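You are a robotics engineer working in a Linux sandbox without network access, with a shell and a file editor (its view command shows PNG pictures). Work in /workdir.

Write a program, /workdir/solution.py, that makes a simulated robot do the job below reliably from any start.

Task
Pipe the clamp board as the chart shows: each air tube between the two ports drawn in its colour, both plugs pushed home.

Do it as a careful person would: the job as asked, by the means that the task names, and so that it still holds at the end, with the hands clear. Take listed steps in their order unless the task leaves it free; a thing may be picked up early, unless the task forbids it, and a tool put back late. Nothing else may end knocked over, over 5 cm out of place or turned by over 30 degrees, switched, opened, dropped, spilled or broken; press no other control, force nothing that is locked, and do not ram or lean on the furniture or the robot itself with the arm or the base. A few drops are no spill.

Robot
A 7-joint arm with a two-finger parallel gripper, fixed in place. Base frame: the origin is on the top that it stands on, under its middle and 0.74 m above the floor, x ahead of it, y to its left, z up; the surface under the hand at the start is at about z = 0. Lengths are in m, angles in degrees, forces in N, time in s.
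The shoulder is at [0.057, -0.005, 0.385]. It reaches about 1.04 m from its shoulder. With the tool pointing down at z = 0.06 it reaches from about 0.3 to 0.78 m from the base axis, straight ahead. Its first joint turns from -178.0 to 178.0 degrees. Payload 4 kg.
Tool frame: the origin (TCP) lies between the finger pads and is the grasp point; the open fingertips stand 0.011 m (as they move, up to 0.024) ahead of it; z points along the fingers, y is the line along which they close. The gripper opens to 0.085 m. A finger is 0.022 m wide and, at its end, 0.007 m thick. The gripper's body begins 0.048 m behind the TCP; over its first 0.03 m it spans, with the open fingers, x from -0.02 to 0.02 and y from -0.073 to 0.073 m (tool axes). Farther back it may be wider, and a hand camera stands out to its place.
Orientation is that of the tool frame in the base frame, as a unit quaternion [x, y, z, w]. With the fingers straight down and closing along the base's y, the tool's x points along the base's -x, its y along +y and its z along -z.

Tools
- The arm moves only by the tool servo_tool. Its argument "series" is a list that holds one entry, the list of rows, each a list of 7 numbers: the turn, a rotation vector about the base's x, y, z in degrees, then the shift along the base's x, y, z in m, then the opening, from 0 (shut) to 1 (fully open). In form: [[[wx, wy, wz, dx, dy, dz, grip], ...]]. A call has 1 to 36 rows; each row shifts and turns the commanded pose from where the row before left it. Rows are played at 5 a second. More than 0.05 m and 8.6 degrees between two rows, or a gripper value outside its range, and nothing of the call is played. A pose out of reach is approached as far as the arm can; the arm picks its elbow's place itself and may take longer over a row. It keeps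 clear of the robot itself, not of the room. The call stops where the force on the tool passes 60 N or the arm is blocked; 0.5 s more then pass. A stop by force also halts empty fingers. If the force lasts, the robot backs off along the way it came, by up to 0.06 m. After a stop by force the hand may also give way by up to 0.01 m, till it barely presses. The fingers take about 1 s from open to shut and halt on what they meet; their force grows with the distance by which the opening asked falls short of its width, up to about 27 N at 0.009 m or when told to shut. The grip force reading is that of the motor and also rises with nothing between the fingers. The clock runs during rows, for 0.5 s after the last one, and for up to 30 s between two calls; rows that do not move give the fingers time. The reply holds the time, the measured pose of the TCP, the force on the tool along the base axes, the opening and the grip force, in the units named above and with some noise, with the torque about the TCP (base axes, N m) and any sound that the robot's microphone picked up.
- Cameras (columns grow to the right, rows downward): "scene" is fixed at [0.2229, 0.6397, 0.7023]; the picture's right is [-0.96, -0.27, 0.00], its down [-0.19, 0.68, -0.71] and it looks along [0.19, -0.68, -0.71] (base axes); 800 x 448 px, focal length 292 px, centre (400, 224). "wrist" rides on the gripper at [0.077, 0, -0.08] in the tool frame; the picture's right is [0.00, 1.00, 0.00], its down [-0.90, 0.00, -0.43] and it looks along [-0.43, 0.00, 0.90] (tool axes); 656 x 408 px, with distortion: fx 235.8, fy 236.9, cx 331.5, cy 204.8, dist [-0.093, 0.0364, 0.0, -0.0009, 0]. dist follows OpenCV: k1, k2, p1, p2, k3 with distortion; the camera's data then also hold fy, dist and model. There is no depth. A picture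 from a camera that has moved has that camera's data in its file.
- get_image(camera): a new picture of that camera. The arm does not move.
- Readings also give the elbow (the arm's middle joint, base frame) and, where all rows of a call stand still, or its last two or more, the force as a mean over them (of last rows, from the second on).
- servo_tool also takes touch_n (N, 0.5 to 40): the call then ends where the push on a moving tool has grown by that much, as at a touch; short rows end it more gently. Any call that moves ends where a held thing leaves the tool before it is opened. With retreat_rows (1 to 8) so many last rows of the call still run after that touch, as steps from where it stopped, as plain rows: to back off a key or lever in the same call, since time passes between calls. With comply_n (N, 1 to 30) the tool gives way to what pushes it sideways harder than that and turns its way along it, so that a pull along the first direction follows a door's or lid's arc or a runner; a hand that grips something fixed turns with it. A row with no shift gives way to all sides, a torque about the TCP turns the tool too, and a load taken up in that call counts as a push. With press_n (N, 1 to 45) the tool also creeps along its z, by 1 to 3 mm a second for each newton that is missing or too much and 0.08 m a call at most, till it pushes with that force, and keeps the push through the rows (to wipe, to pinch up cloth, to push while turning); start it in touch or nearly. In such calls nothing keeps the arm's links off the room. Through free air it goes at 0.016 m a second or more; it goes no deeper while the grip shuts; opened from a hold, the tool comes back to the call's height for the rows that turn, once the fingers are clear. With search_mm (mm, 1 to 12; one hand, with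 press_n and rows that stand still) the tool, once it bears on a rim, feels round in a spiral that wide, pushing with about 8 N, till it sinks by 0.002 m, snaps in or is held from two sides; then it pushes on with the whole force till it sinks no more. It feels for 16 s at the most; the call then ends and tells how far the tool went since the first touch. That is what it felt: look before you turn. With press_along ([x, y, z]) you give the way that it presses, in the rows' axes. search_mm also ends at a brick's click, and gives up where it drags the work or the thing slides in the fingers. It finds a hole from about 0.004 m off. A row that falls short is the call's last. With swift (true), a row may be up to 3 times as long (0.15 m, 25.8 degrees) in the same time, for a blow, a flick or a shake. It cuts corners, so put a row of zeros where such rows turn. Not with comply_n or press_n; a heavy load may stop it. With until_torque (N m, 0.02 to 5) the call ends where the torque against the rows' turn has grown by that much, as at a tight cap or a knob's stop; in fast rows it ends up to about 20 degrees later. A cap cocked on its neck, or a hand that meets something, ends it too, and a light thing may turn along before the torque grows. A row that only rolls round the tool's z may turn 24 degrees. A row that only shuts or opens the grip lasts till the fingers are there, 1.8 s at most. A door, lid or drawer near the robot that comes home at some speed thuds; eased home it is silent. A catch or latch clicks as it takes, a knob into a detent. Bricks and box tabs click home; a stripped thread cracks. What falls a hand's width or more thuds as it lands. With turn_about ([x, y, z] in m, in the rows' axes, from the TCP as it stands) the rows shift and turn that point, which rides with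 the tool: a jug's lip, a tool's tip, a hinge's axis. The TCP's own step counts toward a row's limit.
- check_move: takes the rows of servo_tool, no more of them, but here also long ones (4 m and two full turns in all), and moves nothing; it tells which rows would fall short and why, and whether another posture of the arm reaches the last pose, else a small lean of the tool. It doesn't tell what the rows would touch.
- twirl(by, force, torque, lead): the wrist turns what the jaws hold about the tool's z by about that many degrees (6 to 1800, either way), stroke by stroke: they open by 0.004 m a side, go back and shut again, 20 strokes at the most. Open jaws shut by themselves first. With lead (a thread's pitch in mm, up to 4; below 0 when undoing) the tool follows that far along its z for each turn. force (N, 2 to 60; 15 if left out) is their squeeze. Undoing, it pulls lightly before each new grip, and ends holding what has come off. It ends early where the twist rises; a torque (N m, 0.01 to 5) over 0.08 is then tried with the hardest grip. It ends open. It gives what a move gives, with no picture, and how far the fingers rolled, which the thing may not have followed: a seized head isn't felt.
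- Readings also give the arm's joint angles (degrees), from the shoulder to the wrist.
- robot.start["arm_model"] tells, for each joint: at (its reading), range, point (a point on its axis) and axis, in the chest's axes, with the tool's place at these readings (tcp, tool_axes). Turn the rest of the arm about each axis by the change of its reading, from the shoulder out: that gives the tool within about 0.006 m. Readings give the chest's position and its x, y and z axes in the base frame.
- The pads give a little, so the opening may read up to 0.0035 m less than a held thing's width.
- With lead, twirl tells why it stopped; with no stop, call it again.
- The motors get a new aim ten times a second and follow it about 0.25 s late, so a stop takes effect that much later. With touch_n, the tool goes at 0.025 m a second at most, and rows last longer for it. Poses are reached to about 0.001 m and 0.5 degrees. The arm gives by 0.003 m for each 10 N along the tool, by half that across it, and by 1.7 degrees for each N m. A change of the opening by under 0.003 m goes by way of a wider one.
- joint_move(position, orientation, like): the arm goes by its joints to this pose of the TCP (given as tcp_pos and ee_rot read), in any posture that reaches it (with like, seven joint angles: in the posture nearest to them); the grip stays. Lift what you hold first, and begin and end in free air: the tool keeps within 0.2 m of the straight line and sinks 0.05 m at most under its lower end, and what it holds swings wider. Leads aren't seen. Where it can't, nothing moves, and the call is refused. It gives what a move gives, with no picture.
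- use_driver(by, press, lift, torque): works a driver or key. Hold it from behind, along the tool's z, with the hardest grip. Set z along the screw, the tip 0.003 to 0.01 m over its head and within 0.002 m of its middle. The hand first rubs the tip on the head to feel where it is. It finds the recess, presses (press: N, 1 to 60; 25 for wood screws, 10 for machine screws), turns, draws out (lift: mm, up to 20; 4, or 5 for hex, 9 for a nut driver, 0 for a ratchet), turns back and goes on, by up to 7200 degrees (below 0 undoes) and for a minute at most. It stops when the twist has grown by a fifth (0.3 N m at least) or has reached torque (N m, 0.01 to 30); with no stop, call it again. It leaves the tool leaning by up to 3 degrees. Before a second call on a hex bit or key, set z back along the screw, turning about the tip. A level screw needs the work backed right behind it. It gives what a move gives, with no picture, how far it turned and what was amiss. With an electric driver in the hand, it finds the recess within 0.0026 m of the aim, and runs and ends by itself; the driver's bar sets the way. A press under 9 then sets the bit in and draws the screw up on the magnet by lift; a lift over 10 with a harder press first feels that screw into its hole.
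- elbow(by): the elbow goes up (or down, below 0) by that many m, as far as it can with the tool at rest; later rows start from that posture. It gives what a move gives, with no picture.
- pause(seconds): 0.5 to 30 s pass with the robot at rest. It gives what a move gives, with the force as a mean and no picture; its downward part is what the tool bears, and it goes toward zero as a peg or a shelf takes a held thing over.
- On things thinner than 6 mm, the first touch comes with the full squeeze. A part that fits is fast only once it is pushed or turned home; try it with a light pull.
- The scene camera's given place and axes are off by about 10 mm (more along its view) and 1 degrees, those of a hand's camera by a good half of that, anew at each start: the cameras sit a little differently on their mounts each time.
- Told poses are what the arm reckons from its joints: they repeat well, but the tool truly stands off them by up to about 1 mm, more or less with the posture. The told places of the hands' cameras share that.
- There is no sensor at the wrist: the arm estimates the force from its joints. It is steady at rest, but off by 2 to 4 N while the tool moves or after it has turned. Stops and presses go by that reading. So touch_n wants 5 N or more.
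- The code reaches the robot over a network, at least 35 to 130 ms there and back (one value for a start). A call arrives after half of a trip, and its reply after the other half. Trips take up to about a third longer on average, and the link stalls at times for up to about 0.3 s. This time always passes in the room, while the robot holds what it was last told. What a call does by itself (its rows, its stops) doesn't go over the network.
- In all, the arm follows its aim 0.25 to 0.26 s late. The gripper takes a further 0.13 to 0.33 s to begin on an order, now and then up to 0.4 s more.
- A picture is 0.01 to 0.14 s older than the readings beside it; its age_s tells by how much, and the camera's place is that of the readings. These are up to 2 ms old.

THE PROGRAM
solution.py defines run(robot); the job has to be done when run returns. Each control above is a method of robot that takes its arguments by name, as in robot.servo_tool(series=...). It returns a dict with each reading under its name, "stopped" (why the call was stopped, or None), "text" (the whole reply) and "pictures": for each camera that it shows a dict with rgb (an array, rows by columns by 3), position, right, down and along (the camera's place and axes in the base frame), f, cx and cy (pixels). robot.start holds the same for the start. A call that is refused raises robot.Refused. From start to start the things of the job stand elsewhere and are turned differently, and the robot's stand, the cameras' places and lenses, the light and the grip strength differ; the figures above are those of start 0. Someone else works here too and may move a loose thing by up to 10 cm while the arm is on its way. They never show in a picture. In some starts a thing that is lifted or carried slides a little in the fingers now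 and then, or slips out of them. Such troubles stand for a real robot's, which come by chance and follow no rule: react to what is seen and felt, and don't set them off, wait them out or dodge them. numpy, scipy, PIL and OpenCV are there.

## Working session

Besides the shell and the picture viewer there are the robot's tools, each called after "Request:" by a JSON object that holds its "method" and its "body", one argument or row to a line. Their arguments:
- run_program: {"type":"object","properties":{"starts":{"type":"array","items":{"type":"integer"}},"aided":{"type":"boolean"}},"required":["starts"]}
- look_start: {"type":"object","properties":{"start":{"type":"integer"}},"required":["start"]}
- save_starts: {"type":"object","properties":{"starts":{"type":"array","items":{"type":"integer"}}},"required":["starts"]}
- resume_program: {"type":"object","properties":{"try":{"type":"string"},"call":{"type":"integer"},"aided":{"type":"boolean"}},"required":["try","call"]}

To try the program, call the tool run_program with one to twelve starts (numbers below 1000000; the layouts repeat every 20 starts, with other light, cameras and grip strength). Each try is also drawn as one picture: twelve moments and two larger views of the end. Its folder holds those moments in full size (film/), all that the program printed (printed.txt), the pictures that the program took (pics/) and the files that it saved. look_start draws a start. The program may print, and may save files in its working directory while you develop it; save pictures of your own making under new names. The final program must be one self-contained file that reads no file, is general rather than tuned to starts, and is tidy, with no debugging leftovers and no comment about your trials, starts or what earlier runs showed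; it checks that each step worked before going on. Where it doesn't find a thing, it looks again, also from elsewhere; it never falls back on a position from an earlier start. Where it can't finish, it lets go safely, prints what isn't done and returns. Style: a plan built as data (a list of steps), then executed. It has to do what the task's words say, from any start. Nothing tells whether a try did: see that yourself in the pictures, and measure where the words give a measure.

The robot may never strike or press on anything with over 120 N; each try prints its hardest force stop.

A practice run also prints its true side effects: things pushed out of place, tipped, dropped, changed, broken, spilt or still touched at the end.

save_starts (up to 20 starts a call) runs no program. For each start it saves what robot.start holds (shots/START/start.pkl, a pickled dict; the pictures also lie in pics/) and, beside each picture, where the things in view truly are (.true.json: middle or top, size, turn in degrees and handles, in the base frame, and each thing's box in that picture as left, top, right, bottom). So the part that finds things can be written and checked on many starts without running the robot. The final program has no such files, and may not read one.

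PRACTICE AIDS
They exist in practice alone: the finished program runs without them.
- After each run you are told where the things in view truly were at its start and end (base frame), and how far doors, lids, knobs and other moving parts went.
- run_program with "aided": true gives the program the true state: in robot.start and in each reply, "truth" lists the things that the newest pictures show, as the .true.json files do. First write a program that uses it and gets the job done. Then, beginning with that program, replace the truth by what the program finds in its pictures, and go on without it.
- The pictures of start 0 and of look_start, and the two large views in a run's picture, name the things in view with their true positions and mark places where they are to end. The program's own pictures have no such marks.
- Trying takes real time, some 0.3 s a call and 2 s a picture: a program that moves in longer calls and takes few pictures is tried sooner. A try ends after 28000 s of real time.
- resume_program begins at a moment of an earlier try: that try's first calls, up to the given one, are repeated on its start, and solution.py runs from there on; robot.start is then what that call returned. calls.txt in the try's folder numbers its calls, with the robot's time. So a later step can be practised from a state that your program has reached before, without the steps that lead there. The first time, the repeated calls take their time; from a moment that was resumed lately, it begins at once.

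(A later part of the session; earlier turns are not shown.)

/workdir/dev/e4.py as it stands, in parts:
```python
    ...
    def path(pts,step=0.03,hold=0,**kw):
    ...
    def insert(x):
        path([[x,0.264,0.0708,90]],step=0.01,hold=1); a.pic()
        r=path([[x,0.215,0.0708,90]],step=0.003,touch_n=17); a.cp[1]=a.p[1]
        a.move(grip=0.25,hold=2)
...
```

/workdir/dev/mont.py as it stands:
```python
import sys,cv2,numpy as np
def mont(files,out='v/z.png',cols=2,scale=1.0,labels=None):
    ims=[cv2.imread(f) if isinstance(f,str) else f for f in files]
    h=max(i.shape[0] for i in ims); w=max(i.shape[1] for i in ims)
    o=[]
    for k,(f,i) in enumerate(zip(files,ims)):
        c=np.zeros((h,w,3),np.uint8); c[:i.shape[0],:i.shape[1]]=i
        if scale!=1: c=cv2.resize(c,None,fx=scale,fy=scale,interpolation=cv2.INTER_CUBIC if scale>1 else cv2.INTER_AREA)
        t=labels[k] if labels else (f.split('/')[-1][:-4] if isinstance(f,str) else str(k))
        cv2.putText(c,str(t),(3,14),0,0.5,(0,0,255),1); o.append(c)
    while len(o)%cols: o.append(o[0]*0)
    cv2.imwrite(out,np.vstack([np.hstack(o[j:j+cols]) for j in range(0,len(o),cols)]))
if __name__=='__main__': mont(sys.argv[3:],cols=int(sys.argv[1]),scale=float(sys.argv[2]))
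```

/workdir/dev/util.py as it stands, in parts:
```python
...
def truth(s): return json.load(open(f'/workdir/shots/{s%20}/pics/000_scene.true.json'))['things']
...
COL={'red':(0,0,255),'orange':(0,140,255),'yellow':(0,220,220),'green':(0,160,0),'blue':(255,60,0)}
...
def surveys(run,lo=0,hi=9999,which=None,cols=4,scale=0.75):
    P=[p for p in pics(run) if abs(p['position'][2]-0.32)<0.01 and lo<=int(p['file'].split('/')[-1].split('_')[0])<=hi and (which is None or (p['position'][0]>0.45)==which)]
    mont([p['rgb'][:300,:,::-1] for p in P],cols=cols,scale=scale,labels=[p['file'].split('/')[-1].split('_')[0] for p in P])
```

Request:
{"method": "run_program", "body": {
  "starts": [40,41,42,43,46,47,50,51,53,55,77,49]
}}

```text
start 40: the program ran to its end; ended at 793 s after 484 calls; force stops 0; side effects: none; picture: runs/026_start40/film.png
truly, at the start (base frame, m): green air tube middle [0.719, 0.417, 0.004]; green tube plug middle [0.906, 0.407, 0.005], turned -38.0 degrees; green tube plug middle [0.533, 0.434, 0.005], turned 62.0 degrees; red air tube middle [0.178, 0.395, 0.004]; red tube plug middle [0.358, 0.442, 0.005], turned -72.0 degrees; red tube plug middle [-0.005, 0.355, 0.005], turned 97.0 degrees; orange air tube middle [0.777, 0.334, 0.006]; orange tube plug middle [0.949, 0.27, 0.005], turned 76.0 degrees; orange tube plug middle [0.628, 0.442, 0.006], turned 166.0 degrees; yellow air tube middle [0.306, 0.275, 0.004]; yellow tube plug middle [0.492, 0.253, 0.005], turned -92.0 degrees; yellow tube plug middle [0.122, 0.306, 0.005], turned 77.0 degrees; blue air tube middle [0.636, 0.347, 0.004]; blue tube plug middle [0.819, 0.385, 0.005], turned -66.0 degrees; blue tube plug middle [0.451, 0.318, 0.005], turned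 87.0 degrees
truly, at the end (base frame, m): green air tube middle [0.561, 0.337, 0.046]; green tube plug middle [0.59, 0.238, 0.05], turned 43.0 degrees; green tube plug middle [0.53, 0.238, 0.05], turned -3.0 degrees; red air tube middle [0.59, 0.326, 0.043]; red tube plug middle [0.69, 0.238, 0.05], turned -177.0 degrees; red tube plug middle [0.49, 0.238, 0.05], turned -179.0 degrees; orange air tube middle [0.335, 0.333, 0.046]; orange tube plug middle [0.41, 0.238, 0.05], turned -180.0 degrees; orange tube plug middle [0.26, 0.238, 0.05], turned 180.0 degrees; yellow air tube middle [0.68, 0.335, 0.039]; yellow tube plug middle [0.73, 0.238, 0.05], turned 1.0 degrees; yellow tube plug middle [0.63, 0.238, 0.05], turned 0.0 degrees; blue air tube middle [0.395, 0.336, 0.041]; blue tube plug middle [0.45, 0.238, 0.05], turned -176.0 degrees; blue tube plug middle [0.34, 0.238, 0.05], turned -178.0 degrees
All tubes are plugged in as the chart shows.

start 41: the program ran to its end; ended at 783 s after 496 calls; force stops 0; side effects: none; picture: runs/026_start41/film.png
truly, at the start (base frame, m): green air tube middle [0.75, 0.393, 0.004]; green tube plug middle [0.937, 0.403, 0.005], turned -83.0 degrees; green tube plug middle [0.563, 0.392, 0.005], turned 87.0 degrees; red air tube middle [0.179, 0.367, 0.004]; red tube plug middle [0.358, 0.423, 0.005], turned -69.0 degrees; red tube plug middle [-0.002, 0.319, 0.005], turned 99.0 degrees; orange air tube middle [0.648, 0.367, 0.004]; orange tube plug middle [0.834, 0.346, 0.005], turned -92.0 degrees; orange tube plug middle [0.463, 0.396, 0.005], turned 77.0 degrees; yellow air tube middle [0.266, 0.283, 0.004]; yellow tube plug middle [0.452, 0.308, 0.005], turned -78.0 degrees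; yellow tube plug middle [0.08, 0.267, 0.005], turned 91.0 degrees; blue air tube middle [0.67, 0.277, 0.004]; blue tube plug middle [0.857, 0.289, 0.005], turned -83.0 degrees; blue tube plug middle [0.483, 0.274, 0.005], turned 89.0 degrees
truly, at the end (base frame, m): green air tube middle [0.558, 0.338, 0.044]; green tube plug middle [0.59, 0.238, 0.05], turned -178.0 degrees; green tube plug middle [0.53, 0.238, 0.05], turned -179.0 degrees; red air tube middle [0.59, 0.326, 0.043]; red tube plug middle [0.69, 0.238, 0.05], turned -151.0 degrees; red tube plug middle [0.49, 0.238, 0.05], turned 178.0 degrees; orange air tube middle [0.335, 0.333, 0.045]; orange tube plug middle [0.41, 0.238, 0.05], turned -180.0 degrees; orange tube plug middle [0.26, 0.238, 0.05], turned 179.0 degrees; yellow air tube middle [0.68, 0.335, 0.039]; yellow tube plug middle [0.73, 0.238, 0.05], turned 0.0 degrees; yellow tube plug middle [0.63, 0.238, 0.05], turned 0.0 degrees; blue air tube middle [0.395, 0.336, 0.043]; blue tube plug middle [0.45, 0.238, 0.05], turned -180.0 degrees; blue tube plug middle [0.34, 0.238, 0.05], turned -180.0 degrees
All tubes are plugged in as the chart shows.

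start 42: the program ran to its end; ended at 798 s after 507 calls; force stops 0; side effects: none; picture: runs/026_start42/film.png
truly, at the start (base frame, m): green air tube middle [0.603, 0.409, 0.004]; green tube plug middle [0.789, 0.389, 0.005], turned -92.0 degrees; green tube plug middle [0.418, 0.437, 0.005], turned 78.0 degrees; red air tube middle [0.302, 0.347, 0.004]; red tube plug middle [0.482, 0.399, 0.005], turned -71.0 degrees; red tube plug middle [0.12, 0.302, 0.005], turned 98.0 degrees; orange air tube middle [0.625, 0.265, 0.004]; orange tube plug middle [0.812, 0.256, 0.005], turned -75.0 degrees; orange tube plug middle [0.439, 0.282, 0.005], turned 60.0 degrees; yellow air tube middle [0.18, 0.25, 0.004]; yellow tube plug middle [0.367, 0.257, 0.005], turned -83.0 degrees; yellow tube plug middle [-0.007, 0.252, 0.005], turned 86.0 degrees; blue air tube middle [0.735, 0.219, 0.006]; blue tube plug middle [0.906, 0.146, 0.005], turned 59.0 degrees; blue tube plug middle [0.58, 0.321, 0.005], turned 141.0 degrees
truly, at the end (base frame, m): green air tube middle [0.558, 0.338, 0.046]; green tube plug middle [0.59, 0.238, 0.05], turned 180.0 degrees; green tube plug middle [0.53, 0.238, 0.05], turned -179.0 degrees; red air tube middle [0.59, 0.326, 0.044]; red tube plug middle [0.69, 0.238, 0.05], turned 157.0 degrees; red tube plug middle [0.49, 0.238, 0.05], turned 179.0 degrees; orange air tube middle [0.335, 0.333, 0.044]; orange tube plug middle [0.41, 0.238, 0.05], turned 179.0 degrees; orange tube plug middle [0.26, 0.238, 0.05], turned 180.0 degrees; yellow air tube middle [0.68, 0.335, 0.04]; yellow tube plug middle [0.73, 0.238, 0.05], turned 0.0 degrees; yellow tube plug middle [0.63, 0.238, 0.05], turned 0.0 degrees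; blue air tube middle [0.395, 0.335, 0.042]; blue tube plug middle [0.45, 0.238, 0.05], turned 12.0 degrees; blue tube plug middle [0.34, 0.238, 0.05], turned -1.0 degrees
All tubes are plugged in as the chart shows.

start 43: the program ran to its end; ended at 793 s after 494 calls; force stops 0; side effects: none; picture: runs/026_start43/film.png
truly, at the start (base frame, m): green air tube middle [0.629, 0.317, 0.004]; green tube plug middle [0.815, 0.335, 0.005], turned -81.0 degrees; green tube plug middle [0.442, 0.306, 0.005], turned 89.0 degrees; red air tube middle [0.166, 0.344, 0.004]; red tube plug middle [0.352, 0.365, 0.005], turned -80.0 degrees; red tube plug middle [-0.02, 0.33, 0.005], turned 88.0 degrees; orange air tube middle [0.648, 0.364, 0.004]; orange tube plug middle [0.835, 0.375, 0.005], turned -82.0 degrees; orange tube plug middle [0.461, 0.362, 0.005], turned 87.0 degrees; yellow air tube middle [0.352, 0.389, 0.004]; yellow tube plug middle [0.538, 0.406, 0.005], turned -80.0 degrees; yellow tube plug middle [0.165, 0.38, 0.005], turned 89.0 degrees; blue air tube middle [0.739, 0.209, 0.004]; blue tube plug middle [0.924, 0.176, 0.005], turned -97.0 degrees; blue tube plug middle [0.557, 0.25, 0.005], turned 75.0 degrees
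truly, at the end (base frame, m): green air tube middle [0.558, 0.338, 0.046]; green tube plug middle [0.59, 0.238, 0.05], turned 180.0 degrees; green tube plug middle [0.53, 0.238, 0.05], turned 180.0 degrees; red air tube middle [0.589, 0.326, 0.043]; red tube plug middle [0.69, 0.238, 0.05], turned -179.0 degrees; red tube plug middle [0.49, 0.238, 0.05], turned 180.0 degrees; orange air tube middle [0.335, 0.333, 0.044]; orange tube plug middle [0.41, 0.238, 0.05], turned -180.0 degrees; orange tube plug middle [0.26, 0.238, 0.05], turned 179.0 degrees; yellow air tube middle [0.68, 0.336, 0.039]; yellow tube plug middle [0.73, 0.238, 0.05], turned 1.0 degrees; yellow tube plug middle [0.63, 0.238, 0.05], turned -1.0 degrees; blue air tube middle [0.395, 0.336, 0.041]; blue tube plug middle [0.45, 0.238, 0.05], turned -179.0 degrees; blue tube plug middle [0.34, 0.238, 0.05], turned 179.0 degrees
All tubes are plugged in as the chart shows.

start 46: the program ran to its end; ended at 764 s after 479 calls; force stops 0; side effects: none; picture: runs/026_start46/film.png
truly, at the start (base frame, m): green air tube middle [0.696, 0.445, 0.004]; green tube plug middle [0.882, 0.461, 0.005], turned -81.0 degrees; green tube plug middle [0.509, 0.436, 0.005], turned 89.0 degrees; red air tube middle [0.26, 0.435, 0.004]; red tube plug middle [0.447, 0.434, 0.005], turned -87.0 degrees; red tube plug middle [0.073, 0.444, 0.005], turned 82.0 degrees; orange air tube middle [0.778, 0.328, 0.004]; orange tube plug middle [0.962, 0.297, 0.005], turned -95.0 degrees; orange tube plug middle [0.595, 0.367, 0.005], turned 74.0 degrees; yellow air tube middle [0.296, 0.307, 0.004]; yellow tube plug middle [0.47, 0.376, 0.005], turned -64.0 degrees; yellow tube plug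 middle [0.119, 0.245, 0.005], turned 105.0 degrees; blue air tube middle [0.637, 0.248, 0.004]; blue tube plug middle [0.823, 0.225, 0.005], turned -94.0 degrees; blue tube plug middle [0.453, 0.28, 0.005], turned 79.0 degrees
truly, at the end (base frame, m): green air tube middle [0.558, 0.338, 0.044]; green tube plug middle [0.59, 0.238, 0.05], turned -178.0 degrees; green tube plug middle [0.53, 0.238, 0.05], turned 179.0 degrees; red air tube middle [0.59, 0.326, 0.042]; red tube plug middle [0.69, 0.238, 0.05], turned -167.0 degrees; red tube plug middle [0.49, 0.238, 0.05], turned 177.0 degrees; orange air tube middle [0.335, 0.333, 0.044]; orange tube plug middle [0.41, 0.238, 0.05], turned -179.0 degrees; orange tube plug middle [0.26, 0.238, 0.05], turned 179.0 degrees; yellow air tube middle [0.68, 0.335, 0.039]; yellow tube plug middle [0.73, 0.238, 0.05], turned 0.0 degrees; yellow tube plug middle [0.63, 0.238, 0.05], turned 1.0 degrees; blue air tube middle [0.395, 0.336, 0.043]; blue tube plug middle [0.45, 0.238, 0.05], turned 179.0 degrees; blue tube plug middle [0.34, 0.238, 0.05], turned -179.0 degrees
All tubes are plugged in as the chart shows.

start 47: the program ran to its end; ended at 822 s after 490 calls; force stops 0; side effects: none; picture: runs/026_start47/film.png
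truly, at the start (base frame, m): green air tube middle [0.747, 0.422, 0.004]; green tube plug middle [0.932, 0.396, 0.005], turned -94.0 degrees; green tube plug middle [0.563, 0.456, 0.005], turned 76.0 degrees; red air tube middle [0.157, 0.372, 0.004]; red tube plug middle [0.344, 0.357, 0.005], turned -91.0 degrees; red tube plug middle [-0.028, 0.395, 0.005], turned 77.0 degrees; orange air tube middle [0.703, 0.277, 0.004]; orange tube plug middle [0.516, 0.28, 0.005], turned 85.0 degrees; yellow air tube middle [0.248, 0.316, 0.004]; yellow tube plug middle [0.43, 0.36, 0.005], turned -72.0 degrees; yellow tube plug middle [0.064, 0.281, 0.005], turned 97.0 degrees; blue air tube middle [0.626, 0.351, 0.004]; blue tube plug middle [0.808, 0.395, 0.005], turned -73.0 degrees; blue tube plug middle [0.442, 0.316, 0.005], turned 99.0 degrees
truly, at the end (base frame, m): green air tube middle [0.559, 0.338, 0.047]; green tube plug middle [0.59, 0.238, 0.05], turned 179.0 degrees; green tube plug middle [0.53, 0.238, 0.05], turned -180.0 degrees; red air tube middle [0.59, 0.327, 0.044]; red tube plug middle [0.69, 0.238, 0.05], turned -180.0 degrees; red tube plug middle [0.49, 0.238, 0.05], turned 179.0 degrees; orange air tube middle [0.335, 0.333, 0.045]; orange tube plug middle [0.41, 0.238, 0.05], turned 180.0 degrees; orange tube plug middle [0.26, 0.238, 0.05], turned 179.0 degrees; yellow air tube middle [0.68, 0.336, 0.04]; yellow tube plug middle [0.73, 0.238, 0.05], turned 178.0 degrees; yellow tube plug middle [0.63, 0.238, 0.05], turned -2.0 degrees; blue air tube middle [0.394, 0.336, 0.044]; blue tube plug middle [0.45, 0.238, 0.05], turned 180.0 degrees; blue tube plug middle [0.34, 0.238, 0.05], turned -180.0 degrees
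All tubes are plugged in as the chart shows.

start 50: the program ran to its end; ended at 807 s after 505 calls; force stops 0; side effects: none; picture: runs/026_start50/film.png
truly, at the start (base frame, m): green air tube middle [0.691, 0.454, 0.004]; green tube plug middle [0.878, 0.46, 0.005], turned -84.0 degrees; green tube plug middle [0.504, 0.456, 0.005], turned 86.0 degrees; red air tube middle [0.178, 0.344, 0.004]; red tube plug middle [0.362, 0.31, 0.005], turned -97.0 degrees; red tube plug middle [-0.005, 0.385, 0.005], turned 72.0 degrees; orange air tube middle [0.637, 0.393, 0.004]; orange tube plug middle [0.824, 0.389, 0.005], turned -87.0 degrees; orange tube plug middle [0.451, 0.406, 0.005], turned 83.0 degrees; yellow air tube middle [0.303, 0.247, 0.004]; yellow tube plug middle [0.49, 0.258, 0.005], turned -82.0 degrees; yellow tube plug middle [0.116, 0.243, 0.005], turned 87.0 degrees; blue air tube middle [0.713, 0.308, 0.004]; blue tube plug middle [0.899, 0.331, 0.005], turned -80.0 degrees; blue tube plug middle [0.527, 0.292, 0.005], turned 93.0 degrees
truly, at the end (base frame, m): green air tube middle [0.559, 0.338, 0.046]; green tube plug middle [0.59, 0.238, 0.05], turned 180.0 degrees; green tube plug middle [0.53, 0.238, 0.05], turned -180.0 degrees; red air tube middle [0.59, 0.327, 0.044]; red tube plug middle [0.69, 0.238, 0.05], turned -179.0 degrees; red tube plug middle [0.49, 0.238, 0.05], turned 180.0 degrees; orange air tube middle [0.335, 0.333, 0.043]; orange tube plug middle [0.41, 0.238, 0.05], turned -179.0 degrees; orange tube plug middle [0.26, 0.238, 0.05], turned 179.0 degrees; yellow air tube middle [0.68, 0.336, 0.04]; yellow tube plug middle [0.73, 0.238, 0.05], turned 0.0 degrees; yellow tube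 plug middle [0.63, 0.238, 0.05], turned 0.0 degrees; blue air tube middle [0.395, 0.336, 0.04]; blue tube plug middle [0.45, 0.238, 0.05], turned -175.0 degrees; blue tube plug middle [0.34, 0.238, 0.05], turned 179.0 degrees
All tubes are plugged in as the chart shows.

start 51: the program ran to its end; ended at 718 s after 444 calls; force stops 0; side effects: none; picture: runs/026_start51/film.png
truly, at the start (base frame, m): green air tube middle [0.645, 0.426, 0.004]; green tube plug middle [0.832, 0.429, 0.005], turned -85.0 degrees; green tube plug middle [0.458, 0.431, 0.005], turned 85.0 degrees; red air tube middle [0.184, 0.312, 0.004]; red tube plug middle [0.361, 0.252, 0.005], turned -105.0 degrees; red tube plug middle [0.009, 0.379, 0.005], turned 63.0 degrees; orange air tube middle [0.698, 0.299, 0.004]; orange tube plug middle [0.882, 0.264, 0.005], turned -96.0 degrees; orange tube plug middle [0.516, 0.343, 0.005], turned 73.0 degrees; yellow air tube middle [0.298, 0.245, 0.004]; yellow tube plug middle [0.483, 0.218, 0.005], turned -94.0 degrees; yellow tube plug middle [0.114, 0.281, 0.005], turned 75.0 degrees; blue air tube middle [0.695, 0.256, 0.004]; blue tube plug middle [0.879, 0.223, 0.005], turned -97.0 degrees; blue tube plug middle [0.513, 0.298, 0.005], turned 75.0 degrees
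truly, at the end (base frame, m): green air tube middle [0.559, 0.338, 0.044]; green tube plug middle [0.59, 0.238, 0.05], turned -179.0 degrees; green tube plug middle [0.53, 0.238, 0.05], turned 179.0 degrees; red air tube middle [0.59, 0.326, 0.043]; red tube plug middle [0.69, 0.238, 0.05], turned -94.0 degrees; red tube plug middle [0.49, 0.238, 0.05], turned 177.0 degrees; orange air tube middle [0.335, 0.333, 0.046]; orange tube plug middle [0.41, 0.238, 0.05], turned -180.0 degrees; orange tube plug middle [0.26, 0.238, 0.05], turned -180.0 degrees; yellow air tube middle [0.68, 0.335, 0.039]; yellow tube plug middle [0.73, 0.238, 0.05], turned 2.0 degrees; yellow tube plug middle [0.63, 0.238, 0.05], turned 0.0 degrees; blue air tube middle [0.395, 0.336, 0.042]; blue tube plug middle [0.45, 0.238, 0.05], turned -179.0 degrees; blue tube plug middle [0.34, 0.238, 0.05], turned 179.0 degrees
All tubes are plugged in as the chart shows.

start 53: the program ran to its end; ended at 968 s after 586 calls; force stops 0; side effects: none; picture: runs/026_start53/film.png
truly, at the start (base frame, m): green air tube middle [0.647, 0.429, 0.004]; green tube plug middle [0.834, 0.421, 0.005], turned -89.0 degrees; green tube plug middle [0.461, 0.445, 0.005], turned 81.0 degrees; red air tube middle [0.183, 0.344, 0.004]; red tube plug middle [0.362, 0.397, 0.005], turned -71.0 degrees; red tube plug middle [0.001, 0.3, 0.005], turned 98.0 degrees; orange air tube middle [0.707, 0.247, 0.004]; orange tube plug middle [0.521, 0.266, 0.005], turned 80.0 degrees; yellow air tube middle [0.305, 0.317, 0.004]; yellow tube plug middle [0.485, 0.367, 0.005], turned -70.0 degrees; yellow tube plug middle [0.123, 0.275, 0.005], turned 99.0 degrees; blue air tube middle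 [0.65, 0.332, 0.004]; blue tube plug middle [0.837, 0.336, 0.005], turned -86.0 degrees; blue tube plug middle [0.463, 0.337, 0.005], turned 87.0 degrees
truly, at the end (base frame, m): green air tube middle [0.558, 0.338, 0.047]; green tube plug middle [0.59, 0.238, 0.05], turned 180.0 degrees; green tube plug middle [0.53, 0.238, 0.05], turned -179.0 degrees; red air tube middle [0.59, 0.326, 0.045]; red tube plug middle [0.69, 0.238, 0.05], turned 180.0 degrees; red tube plug middle [0.49, 0.238, 0.05], turned 179.0 degrees; orange air tube middle [0.335, 0.333, 0.047]; orange tube plug middle [0.41, 0.238, 0.05], turned -180.0 degrees; orange tube plug middle [0.26, 0.238, 0.05], turned 180.0 degrees; yellow air tube middle [0.679, 0.336, 0.04]; yellow tube plug middle [0.73, 0.238, 0.05], turned 179.0 degrees; yellow tube plug middle [0.63, 0.238, 0.05], turned -179.0 degrees; blue air tube middle [0.395, 0.336, 0.045]; blue tube plug middle [0.45, 0.238, 0.05], turned 180.0 degrees; blue tube plug middle [0.34, 0.238, 0.05], turned -179.0 degrees
Moving the orange tube: the arm fell short.
Moving the orange tube: the arm fell short.
Moving the orange tube: the arm fell short.
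Moving the orange tube: the arm fell short.
Moving the orange tube: the arm fell short.
Moving the orange tube: the arm fell short.
Moving the orange tube: the arm fell short.
Moving the orange tube: the arm fell short.
Moving the orange tube: the arm fell short.
Moving the orange tube: the arm fell short.
Moving the orange tube: the arm fell short.
Moving the orange tube: the arm fell short.
Moving the orange tube: the arm fell short.
Moving the orange tube: the arm fell short.
All tubes are plugged in as the chart shows.

start 55: the program ran to its end; ended at 1287 s after 758 calls; force stops 0; side effects: none; picture: runs/026_start55/film.png
truly, at the start (base frame, m): green air tube middle [0.787, 0.335, 0.004]; green tube plug middle [0.968, 0.29, 0.005], turned 43.0 degrees; green tube plug middle [0.611, 0.397, 0.005], turned -80.0 degrees; red air tube middle [0.166, 0.385, 0.004]; red tube plug middle [0.348, 0.428, 0.005], turned -66.0 degrees; red tube plug middle [-0.018, 0.352, 0.005], turned 95.0 degrees; orange air tube middle [0.619, 0.328, 0.006]; orange tube plug middle [0.794, 0.39, 0.006], turned 132.0 degrees; orange tube plug middle [0.436, 0.298, 0.005], turned -84.0 degrees; yellow air tube middle [0.253, 0.376, 0.004]; yellow tube plug middle [0.437, 0.409, 0.005], turned -64.0 degrees; yellow tube plug middle [0.069, 0.34, 0.005], turned 101.0 degrees; blue air tube middle [0.719, 0.204, 0.004]; blue tube plug middle [0.866, 0.09, 0.005], turned -134.0 degrees; blue tube plug middle [0.553, 0.286, 0.005], turned 72.0 degrees
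truly, at the end (base frame, m): green air tube middle [0.56, 0.338, 0.05]; green tube plug middle [0.59, 0.238, 0.05], turned 180.0 degrees; green tube plug middle [0.53, 0.238, 0.05], turned -179.0 degrees; red air tube middle [0.59, 0.327, 0.048]; red tube plug middle [0.69, 0.238, 0.05], turned -180.0 degrees; red tube plug middle [0.49, 0.238, 0.05], turned 180.0 degrees; orange air tube middle [0.335, 0.333, 0.047]; orange tube plug middle [0.41, 0.238, 0.05], turned -180.0 degrees; orange tube plug middle [0.26, 0.238, 0.05], turned 180.0 degrees; yellow air tube middle [0.68, 0.337, 0.044]; yellow tube plug middle [0.73, 0.238, 0.05], turned 180.0 degrees; yellow tube plug middle [0.63, 0.238, 0.05], turned -179.0 degrees; blue air tube middle [0.398, 0.335, 0.041]; blue tube plug middle [0.45, 0.238, 0.05], turned 39.0 degrees; blue tube plug middle [0.34, 0.238, 0.05], turned -2.0 degrees
Plugging the blue tube into port 4: a move stopped: stopped in row 10: the held thing left the tool; the commanded pose is now the measured one.
All tubes are plugged in as the chart shows.

start 77: the program ran to its end; ended at 1135 s after 687 calls; force stops 0; side effects: none; picture: runs/026_start77/film.png
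truly, at the start (base frame, m): green air tube middle [0.796, 0.334, 0.006]; green tube plug middle [0.973, 0.283, 0.005], turned 68.0 degrees; green tube plug middle [0.642, 0.432, 0.005], turned 137.0 degrees; red air tube middle [0.357, 0.271, 0.004]; red tube plug middle [0.544, 0.264, 0.005], turned -89.0 degrees; red tube plug middle [0.171, 0.286, 0.005], turned 80.0 degrees; orange air tube middle [0.752, 0.35, 0.004]; orange tube plug middle [0.565, 0.355, 0.005], turned 75.0 degrees; yellow air tube middle [0.301, 0.205, 0.007]; yellow tube plug middle [0.479, 0.247, 0.005], turned 96.0 degrees; yellow tube plug middle [0.15, 0.109, 0.026], turned -43.0 degrees; blue air tube middle [0.707, 0.28, 0.004]; blue tube plug middle [0.89, 0.24, 0.005], turned -99.0 degrees; blue tube plug middle [0.526, 0.327, 0.005], turned 73.0 degrees
truly, at the end (base frame, m): green air tube middle [0.558, 0.338, 0.046]; green tube plug middle [0.59, 0.238, 0.05], turned 180.0 degrees; green tube plug middle [0.53, 0.238, 0.05], turned -179.0 degrees; red air tube middle [0.59, 0.326, 0.043]; red tube plug middle [0.69, 0.238, 0.05], turned -155.0 degrees; red tube plug middle [0.49, 0.238, 0.05], turned 177.0 degrees; orange air tube middle [0.335, 0.333, 0.046]; orange tube plug middle [0.41, 0.238, 0.05], turned 180.0 degrees; orange tube plug middle [0.26, 0.238, 0.05], turned 180.0 degrees; yellow air tube middle [0.681, 0.336, 0.038]; yellow tube plug middle [0.73, 0.238, 0.05], turned -179.0 degrees; yellow tube plug middle [0.63, 0.238, 0.05], turned 178.0 degrees; blue air tube middle [0.395, 0.335, 0.041]; blue tube plug middle [0.45, 0.238, 0.05], turned 10.0 degrees; blue tube plug middle [0.34, 0.238, 0.05], turned -3.0 degrees
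All tubes are plugged in as the chart shows.

start 49: the program ran to its end; ended at 747 s after 481 calls; force stops 0; side effects: none; picture: runs/026_start49/film.png
truly, at the start (base frame, m): green air tube middle [0.61, 0.326, 0.006]; green tube plug middle [0.776, 0.407, 0.005], turned -59.0 degrees; green tube plug middle [0.43, 0.282, 0.005], turned 100.0 degrees; red air tube middle [0.325, 0.413, 0.004]; red tube plug middle [0.511, 0.427, 0.005], turned -82.0 degrees; red tube plug middle [0.138, 0.406, 0.005], turned 86.0 degrees; orange air tube middle [0.634, 0.437, 0.004]; orange tube plug middle [0.821, 0.443, 0.005], turned -83.0 degrees; orange tube plug middle [0.447, 0.439, 0.005], turned 86.0 degrees; yellow air tube middle [0.22, 0.339, 0.004]; yellow tube plug middle [0.407, 0.344, 0.005], turned -84.0 degrees; yellow tube plug middle [0.033, 0.342, 0.005], turned 85.0 degrees; blue air tube middle [0.678, 0.33, 0.004]; blue tube plug middle [0.492, 0.353, 0.005], turned 82.0 degrees
truly, at the end (base frame, m): green air tube middle [0.559, 0.338, 0.047]; green tube plug middle [0.59, 0.238, 0.05], turned 179.0 degrees; green tube plug middle [0.53, 0.238, 0.05], turned -180.0 degrees; red air tube middle [0.59, 0.326, 0.044]; red tube plug middle [0.69, 0.238, 0.05], turned 7.0 degrees; red tube plug middle [0.49, 0.238, 0.05], turned -1.0 degrees; orange air tube middle [0.334, 0.333, 0.048]; orange tube plug middle [0.41, 0.238, 0.05], turned -180.0 degrees; orange tube plug middle [0.26, 0.238, 0.05], turned -180.0 degrees; yellow air tube middle [0.679, 0.336, 0.039]; yellow tube plug middle [0.73, 0.238, 0.05], turned 1.0 degrees; yellow tube plug middle [0.63, 0.238, 0.05], turned 1.0 degrees; blue air tube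 middle [0.395, 0.336, 0.041]; blue tube plug middle [0.45, 0.238, 0.05], turned -165.0 degrees; blue tube plug middle [0.34, 0.238, 0.05], turned -177.0 degrees
All tubes are plugged in as the chart shows.
```

```bash
cd /workdir; python3 dev/rep.py 026 | cut -c1-250; grep -v "      at" runs/026_start53/log.txt | grep "orange\|TROUBLE\|rake" | cut -c1-200 | head -24; grep -B6 -m1 "TROUBLE" runs/026_start53/log.txt | cut -c1-220
```

```text
40 moves 10 rake 1 free 0 slip 0 trouble 0 search 1 nosnap 0 inhand (-1.6, 0.2) tailv (0.2111, 0.2212) d1 -0.0005 d2 (0.0132, 0.0142) F 8 
41 moves 12 rake 1 free 0 slip 0 trouble 0 search 0 nosnap 0 inhand (-1.7, 0.6) tailv (0.2088, 0.2177) d1 0.0037 d2 (0.0135, 0.0167) F 17 
42 moves 11 rake 2 free 0 slip 0 trouble 0 search 0 nosnap 0 inhand (-1.3, -0.0) tailv (0.2096, 0.2213) d1 0.0036 d2 (0.0126, 0.0139) F 17 
43 moves 11 rake 1 free 0 slip 0 trouble 0 search 1 nosnap 0 inhand (-0.4, 0.5) tailv (0.2102, 0.2194) d1 -0.0002 d2 (0.0132, 0.0144) F 18 
46 moves 10 rake 1 free 0 slip 0 trouble 0 search 1 nosnap 0 inhand (-2.4, 0.2) tailv (0.2121, 0.2198) d1 -0.0011 d2 (0.013, 0.0141) F 19 
47 moves 11 rake 1 free 0 slip 0 trouble 0 search 0 nosnap 0 inhand (-1.5, -0.2) tailv (0.2112, 0.2193) d1 0.0035 d2 (0.0128, 0.014) F 6 
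49 moves 10 rake 1 free 0 slip 0 trouble 0 search 1 nosnap 0 inhand (-0.3, 0.8) tailv (0.1983, 0.2604) d1 0.0001 d2 (0.0139, 0.0153) F 19 
50 moves 11 rake 1 free 0 slip 0 trouble 0 search 0 nosnap 0 inhand (-1.5, 0.8) tailv (0.2097, 0.2195) d1 0.0041 d2 (0.0134, 0.0147) F 15 
51 moves 9 rake 1 free 0 slip 0 trouble 0 search 0 nosnap 0 inhand (-0.9, 0.1) tailv (0.2077, 0.223) d1 0.0038 d2 (0.0129, 0.0144) F 6 
53 moves 10 rake 15 free 0 slip 0 trouble 14 search 1 nosnap 0 inhand (-1.5, 2.3) tailv (0.2123, 0.2195) d1 0.0001 d2 (0.0129, 0.0172) F 16 
55 moves 24 rake 1 free 1 slip 1 trouble 1 search 0 nosnap 0 inhand (-0.8, 0.5) tailv (0.185, 0.2216) d1 0.0056 d2 (0.0124, 0.0136) F 5 
77 moves 15 rake 8 free 1 slip 0 trouble 0 search 0 nosnap 0 inhand (-1.3, 0.9) tailv (0.2108, 0.2442) d1 0.0039 d2 (0.013, 0.0145) F 13 
  38.5 chart {'yellow': [9, 7], 'red': [8, 4], 'green': [6, 5], 'blue': [3, 1], 'orange': [2, 0]}
  44.2    option orange len 0.4 [0.2506 0.0382 0.4481 0.0137 0.6467 0.0039] cost -0.1482 (1.5, 'rake') ['red', 'yellow']
  79.7    option orange len 0.4 [0.2509 0.0394 0.4482 0.0139 0.6467 0.0042] cost -0.1482 (1.5, 'rake') ['red']
 111.9    option orange len 0.4 [0.2507 0.0387 0.4481 0.0137 0.6467 0.0039] cost -0.1482 (1.5, 'rake') []
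 142.9    option orange len 0.4 [0.2507 0.0388 0.4481 0.0139 0.6466 0.0043] cost -0.1482 (1.5, 'rake') []
 176.9    option orange len 0.4 [0.2507 0.0385 0.4481 0.0138 0.6466 0.004 ] cost -0.1482 (-1, 'rake') []
 176.9 rake [(array([0.3809, 0.0158, 0.0263]), 90, -35), (array([0.3809, 0.0773, 0.0263]), 90, -10)]
 180.7 TROUBLE the arm fell short
 188.7    option orange len 0.396 [0.2519 0.0389 0.4508 0.0143 0.6467 0.0043] cost 0.8518 (-1, 'rake') []
 188.7 rake [(array([0.3791, 0.0162, 0.0263]), 90, -35), (array([0.3791, 0.0773, 0.0263]), 90, -10)]
 193.6 TROUBLE the arm fell short
 201.6    option orange len 0.4 [0.2507 0.0387 0.4481 0.0134 0.6467 0.0037] cost 1.8518 (-1, 'rake') []
 227.6    option orange len 0.4 [0.2507 0.0391 0.4481 0.0137 0.6467 0.0038] cost 1.8518 (-1, 'rake') []
 227.6 rake [(array([0.3809, 0.0159, 0.0263]), 90, -35), (array([0.3809, 0.0773, 0.0263]), 90, -10)]
 231.4 TROUBLE the arm fell short
 240.8    option orange len 0.4 [0.2507 0.0387 0.4489 0.0139 0.648  0.0024] cost 2.8518 (-1, 'rake') []
 240.8 rake [(array([0.3814, 0.0156, 0.0263]), 90, -35), (array([0.3814, 0.0773, 0.0263]), 90, -10)]
 245.9 TROUBLE the arm fell short
 253.9    option orange len 0.396 [0.2519 0.0388 0.4507 0.0135 0.6467 0.004 ] cost 3.8518 (-1, 'rake') []
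 253.9 rake [(array([0.379 , 0.016 , 0.0263]), 90, -35), (array([0.379 , 0.0773, 0.0263]), 90, -10)]
 259.0 TROUBLE the arm fell short
 266.6    option orange len 0.4 [0.2507 0.0388 0.4488 0.0138 0.648  0.0038] cost 4.8518 (-1, 'rake') []
 266.6 rake [(array([0.3813, 0.0157, 0.0263]), 90, -35), (array([0.3813, 0.0773, 0.0263]), 90, -10)]
 272.1 TROUBLE the arm fell short
 176.9       at [0.6191 0.3298 0.2403] 90.0 0.1 F [-0.3, 0.1, -2.2] gap 0.0225    elbow [0.3699, 0.152, 0.6261] J [27, 55, -9, 49, 8, 76, 56]
 176.9    option blue len 0.4 [-0.3315  0.1175 -0.1322  0.1097  0.0661  0.0889] cost 0.777 (0, 'move_tube') []
 176.9    option orange len 0.4 [0.2507 0.0385 0.4481 0.0138 0.6466 0.004 ] cost -0.1482 (-1, 'rake') []
 176.9 rake [(array([0.3809, 0.0158, 0.0263]), 90, -35), (array([0.3809, 0.0773, 0.0263]), 90, -10)]
 179.6       at [0.6379 0.296  0.1319] 90.1 -31.1 F [-0.1, 0.5, -1.6] gap 0.0    elbow [0.3931, 0.2569, 0.4001] J [38, 88, 6, 2, 19, 108, 56]
 180.7       at [0.6379 0.2934 0.1227] 90.1 -32.0 F [-0.1, 0.5, -2.5] gap 0.0    elbow [0.392, 0.2582, 0.3918] J [38, 89, 7, 2, 19, 108, 56]
 180.7 TROUBLE the arm fell short
```

```bash
cd /workdir && for s in 77 55; do echo == $s; grep -v "      at" runs/026_start$s/log.txt | grep " move \|TROUBLE\| rake \| free \|PLUG" | cut -c1-130 | sed 's/array//g'; done; grep " tail " runs/026_start49/log.txt
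```

```text
== 77
  41.9 rake [(([0.4462, 0.1684, 0.0263]), 13, 15), (([0.3492, 0.1454, 0.0268]), 13, 15)]
  82.4 move red held 0.064 from -0.0352 0.0528 to -0.18 0.135 0.1877
 106.4 rake [(([0.1952, 0.0092, 0.0263]), 90, -35), (([0.1952, 0.0773, 0.0263]), 90, -10)]
 125.8 rake [(([0.0915, 0.0221, 0.0263]), 90, -15), (([0.0915, 0.0773, 0.0263]), 90, -10)]
 153.6 move blue held 0.096 from 0.3489 0.074 to -0.18 0.065 0.1123
 191.8 move blue held 0.2 from -0.0796 0.106 to -0.129 0.065 0.1123
 220.5 free yellow [0.2159 0.1808 0.0049] 0.1683 False
 282.3 move yellow held 0.2 from 0.2089 0.111 to -0.024 0.17 0.2253
 300.9 rake [(([0.364 , 0.1348, 0.0263]), 90, 35), (([0.364 , 0.1082, 0.0268]), 90, 35)]
 321.7 rake [(([0.3869, 0.095 , 0.0263]), 90, -15), (([0.3869, 0.1176, 0.0263]), 90, -10)]
 343.2 rake [(([0.3576, 0.1338, 0.0263]), 90, 35), (([0.3576, 0.1069, 0.0268]), 90, 35)]
 369.2 rake [(([0.3566, 0.0892, 0.0263]), 90, -15), (([0.3566, 0.1122, 0.0263]), 90, -10)]
 387.2 rake [(([0.3474, 0.134 , 0.0263]), 90, 35), (([0.3474, 0.1076, 0.0268]), 90, 35)]
 418.8 move green held 0.008 from 0.3309 0.1302 to -0.18 0.1 0.15
 453.7 move orange held 0.136 from 0.4264 0.1105 to -0.18 0.03 0.0747
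 483.3 move orange held 0.2 from -0.1196 0.0736 to -0.164 0.03 0.0747
 514.1 move green held 0.2 from 0.0097 0.142 to -0.094 0.1 0.15
 538.2 PLUG IN yellow 9
 550.7 move yellow held 0.2 from -0.0208 0.2238 to 0.056 0.25 0.2253
 580.9 move yellow held 0.2 from 0.0579 0.2229 to 0.056 0.25 0.2253
 612.0 move yellow held 0.2 from 0.0544 0.2231 to 0.056 0.25 0.2253
 641.4 move yellow held 0.2 from 0.0565 0.2217 to 0.056 0.25 0.2253
 696.6 PLUG IN yellow 7
 737.9 PLUG IN red 8
 776.2 PLUG IN red 4
 812.6 PLUG IN green 6
 828.5 move green held 0.2 from -0.0957 0.148 to -0.019 0.175 0.1877
 878.5 PLUG IN green 5
 914.8 PLUG IN blue 3
 931.4 move blue held 0.2 from -0.1282 0.1122 to -0.104 0.09 0.1877
 982.0 PLUG IN blue 1
1016.8 PLUG IN orange 2
1033.8 move orange held 0.2 from -0.1653 0.0735 to -0.169 0.025 0.1877
1087.9 PLUG IN orange 0
== 55
  53.0 move yellow held 0.232 from 0.0251 0.1486 to 0.008 0.17 0.2236
  82.3 move orange held 0.2 from 0.3635 0.0897 to -0.164 0.03 0.0741
 108.7 rake [(([0.3747, 0.0143, 0.0267]), 90, -25), (([0.3747, 0.0773, 0.0263]), 90, -10)]
 139.7 move yellow held 0.216 from 0.1315 0.2233 to -0.008 0.17 0.2236
 174.3 move red held 0.2 from -0.0916 0.1515 to -0.059 0.135 0.1862
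 208.1 move green held 0.08 from 0.4179 0.1401 to -0.18 0.1 0.1489
 249.2 move green held 0.2 from -0.0649 0.1479 to -0.094 0.1 0.1489
 281.8 free blue [0.7688 0.1802 0.0047] 0.1669 True
 347.6 move blue held 0.2 from 0.2499 0.1204 to -0.129 0.065 0.1115
 380.3 move blue held 0.264 from -0.0659 0.1002 to -0.065 0.065 0.1115
 403.9 move blue held 0.2 from -0.0064 0.102 to -0.129 0.065 0.1115
 431.4 move orange held 0.208 from -0.1584 0.0741 to -0.156 0.03 0.0741
 451.5 PLUG IN yellow 9
 493.3 PLUG IN yellow 7
 533.0 PLUG IN red 8
 571.2 PLUG IN red 4
 608.1 PLUG IN green 6
 624.0 move green held 0.112 from -0.1797 0.1468 to -0.107 0.175 0.1862
 652.1 move green held 0.2 from -0.0192 0.1825 to -0.019 0.175 0.1862
 705.6 PLUG IN green 5
 739.2 PLUG IN blue 3
 754.8 move blue held 0.2 from -0.134 0.1226 to -0.104 0.09 0.1862
 784.4 move blue held 0.2 from -0.1034 0.1742 to -0.104 0.09 0.1862
 810.0 move blue held 0.2 from -0.0996 0.2 to -0.104 0.09 0.1862
 837.6 move blue held 0.2 from -0.1021 0.1756 to -0.104 0.09 0.1862
 867.4 move blue held 0.2 from -0.1062 0.175 to -0.104 0.09 0.1862
 896.2 move blue held 0.2 from -0.1015 0.1981 to -0.104 0.09 0.1862
 927.2 TROUBLE Plugging the blue tube into port 4 a move stopped: stopped in row 10: the held thing left the tool; the commanded p
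 930.8 PLUG IN blue 3
 955.4 move blue held 0.2 from -0.0928 0.2012 to -0.104 0.09 0.1862
 987.3 move blue held 0.2 from -0.1017 0.1726 to -0.104 0.09 0.1862
1023.2 move blue held 0.2 from -0.1058 0.1751 to -0.104 0.09 0.1862
1055.5 move blue held 0.2 from -0.1068 0.1733 to -0.104 0.09 0.1862
1085.2 move blue held 0.2 from -0.1004 0.2005 to -0.104 0.09 0.1862
1133.6 PLUG IN blue 1
1169.7 PLUG IN orange 2
1189.2 move orange held 0.2 from -0.1643 0.074 to -0.169 0.025 0.1862
1243.3 PLUG IN orange 0
 294.6 tail yellow [0.4277 0.2604 0.004 ] 113.5977 0.288
 325.6 tail yellow [0.1981 0.1983 0.004 ] 173.7933 0.412
 401.7 tail red [0.165  0.2107 0.004 ] 171.1087 0.412
 499.1 tail green [0.0554 0.2118 0.004 ] 171.4344 0.4
 596.6 tail blue [-0.0871  0.2133  0.004 ] 170.18 0.424
 704.9 tail orange [-0.1211  0.2152  0.004 ] 171.1521 0.424
```

```bash
cd /workdir && python3 -c "
import sys; sys.path.insert(0,'dev')
from util import *
surveys('026_start77',0,420,False,5,0.6)
"
```

```text
(no output)
```

View /workdir/v/z.png

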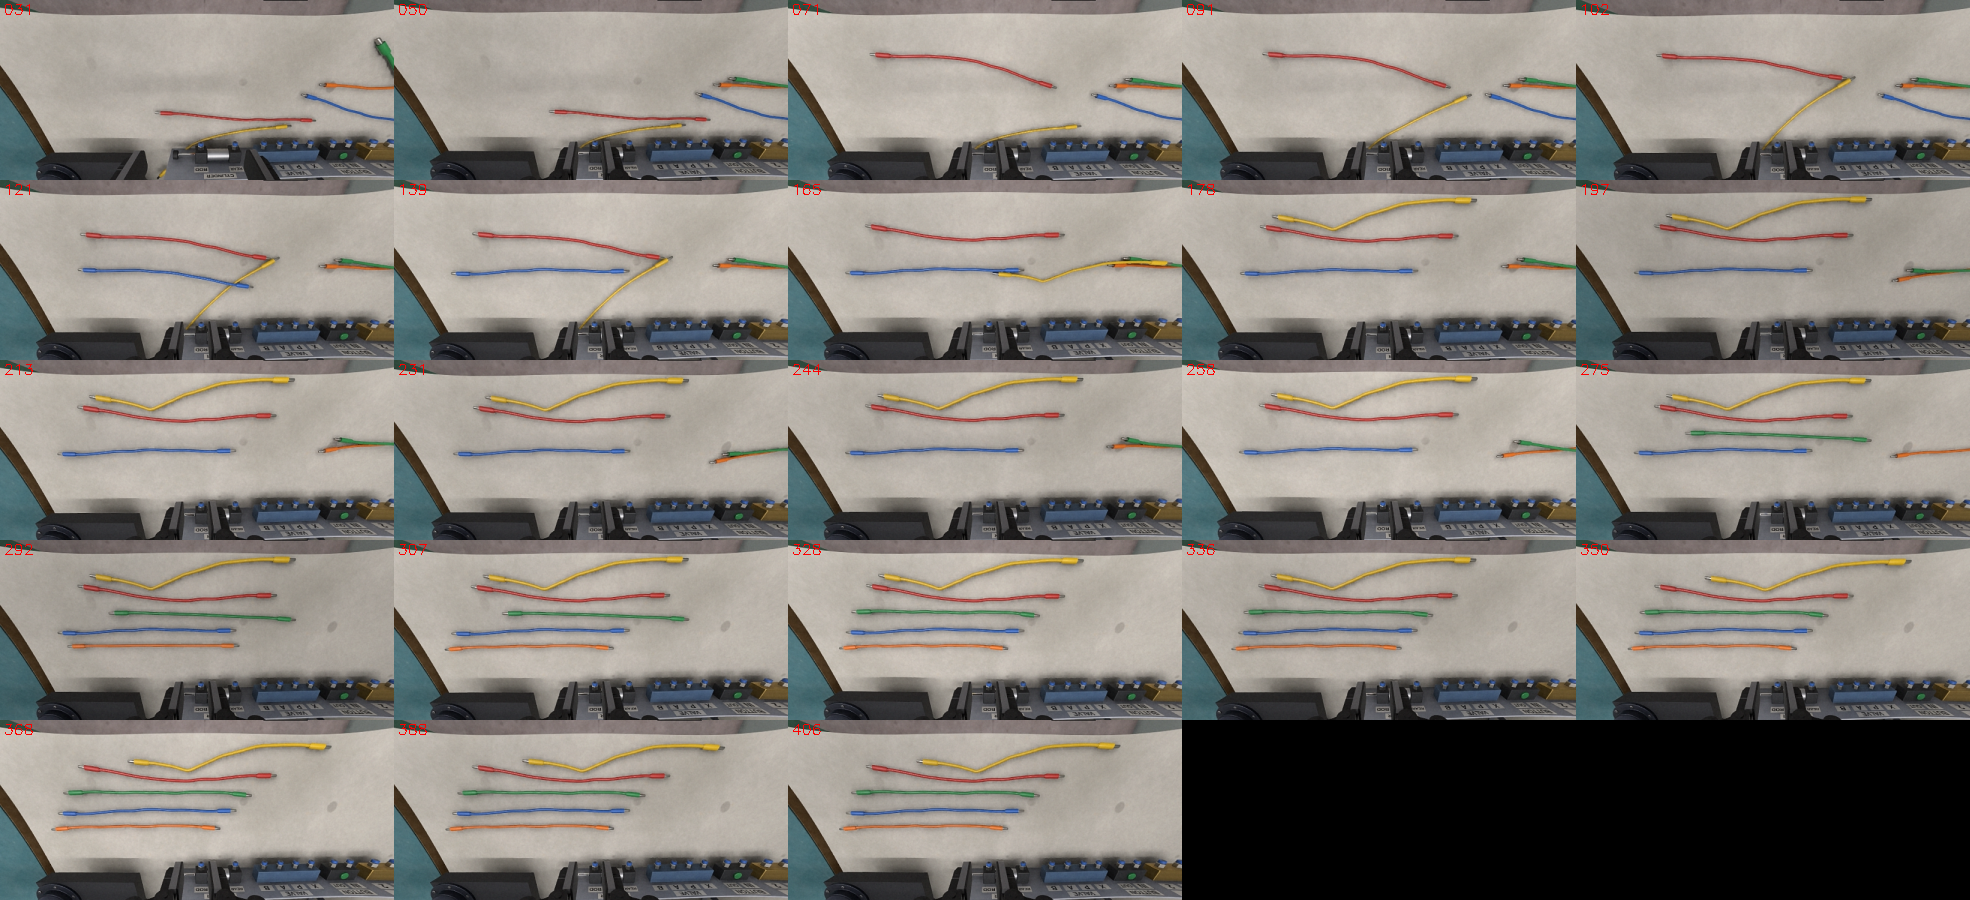

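```bash
cd /workdir && cat dev/off.py; python3 - <<'E'
import sys; sys.path.insert(0,'dev')
from util import *
import re,glob
im=np.full((620,1300,3),255,'u1')
def px(p): return (int((p[0]+.12)*1100),int((.54-p[1])*1100))
cv2.rectangle(im,px((.17,.15)),px((.775,.18)),(90,90,90),-1); cv2.rectangle(im,px((.245,.18)),px((.755,.214)),(170,170,170),1);cv2.line(im,px((.25,.23)),px((.74,.23)),(170,170,170),1)
cv2.line(im,px((-.1,.49)),px((1.1,.49)),(0,0,0),1); cv2.circle(im,px((.06,0)),int(.72*1100),(200,200,200),1)
cv2.rectangle(im,px((-.2,-.1)),px((.125,.225)),(170,170,170),1)
for c in COL:
    R=[]
    for s in range(20):
        T=truth(s)
        P=sorted(t['centre'][:2] for t in T if t['name']==c+' tube plug'); m=[t['centre'][:2] for t in T if t['name']==c+' air tube']
        if not m or not P: continue
        if len(P)<2: P=sorted([P[0],list(2*np.array(m[0])-P[0])])
        d=np.array(P[1])-P[0]; R.append([*m[0],np.degrees(np.arctan2(d[1],d[0])),P[0][1],P[1][1]])
        cv2.polylines(im,[np.array([px(P[0]),px(m[0]),px(P[1])])],False,COL[c],1,cv2.LINE_AA); cv2.circle(im,px(m[0]),3,COL[c],-1)
    R=np.array(R); print(c,R.min(0),R.max(0))
cv2.imwrite('v/z.png',im)
E
```

```text
import sys; sys.path.insert(0,'/workdir/dev')
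from util import *
import re,time
S=sol()
def bench_for(run,k=0,seated=()):
    L=open(f'/workdir/runs/{run}/log.txt').read()
    g=np.array(re.search(r"calibrate.*\[(.*)\]", L).group(1).split(), float)
    B=S.Bench.__new__(S.Bench); B.camera=cam=S.Camera(None); cam.mount=g[:6]; B.board=b=S.Board(g[6:9],np.degrees(g[9])); b.table_depth=.26; b.table_start=-.428
    P=pics(run); v=S.View([p for p in P if p['position'][2]>.5][0],cam); st=np.arange(-.15,.15,.005); cam.balance(v,S.grid(np.array([.44,.32,0]),S.level(0),st,S.level(90),st))
    B.chart={'yellow': [9, 7], 'red': [8, 4], 'green': [6, 5], 'blue': [3, 1], 'orange': [2, 0]}; B.gaps={n:0 for n in seated}
    B.arm=type('A',(),{'pose':S.Pose(np.zeros(3),0)})()
    sv=[p for p in P if abs(p['position'][2]-.32)<.01 and int(p['file'].split('/')[-1].split('_')[0])>=k][:2]; B.views=[S.View(p,cam) for p in sv]
    import itertools; it=itertools.cycle(B.views); B.look_from=lambda pose: next(it)
    return B
if __name__=='__main__':
    for a in sys.argv[1:]:
        run,k=a.split(':'); B=bench_for(run,int(k)); so=S.Sorter(B); t=time.time(); m=so.next_move([])
        print(run,m and (m.colour,m.action.__name__),round(time.time()-t,1))
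        for c,tb in B.tubes.items():
            if so.best_hold(tb,so.crossing(tb)) is None:
                r=so.best_rake(tb); print('   rake',c,r and [r.cost]+[(B.board.local(p.place),round(p.turn),p.pitch) for p in r.arguments[0]])
red [  0.141    0.271  -27.4689   0.262    0.24  ] [ 0.363   0.437  16.1134  0.454   0.449 ]
orange [  0.619   0.247 -28.322   0.222   0.235] [ 0.778   0.437  19.3045  0.443   0.443 ]
yellow [ 0.172   0.205  -9.6888  0.109   0.218 ] [ 0.352   0.389  22.7558  0.38    0.414 ]
green [  0.598    0.316  -24.1703   0.282    0.283 ] [ 0.796   0.454  19.8634  0.463   0.461 ]
blue [  0.625   0.204 -31.923   0.25    0.09 ] [ 0.779   0.362  12.1803  0.353   0.395 ]
```

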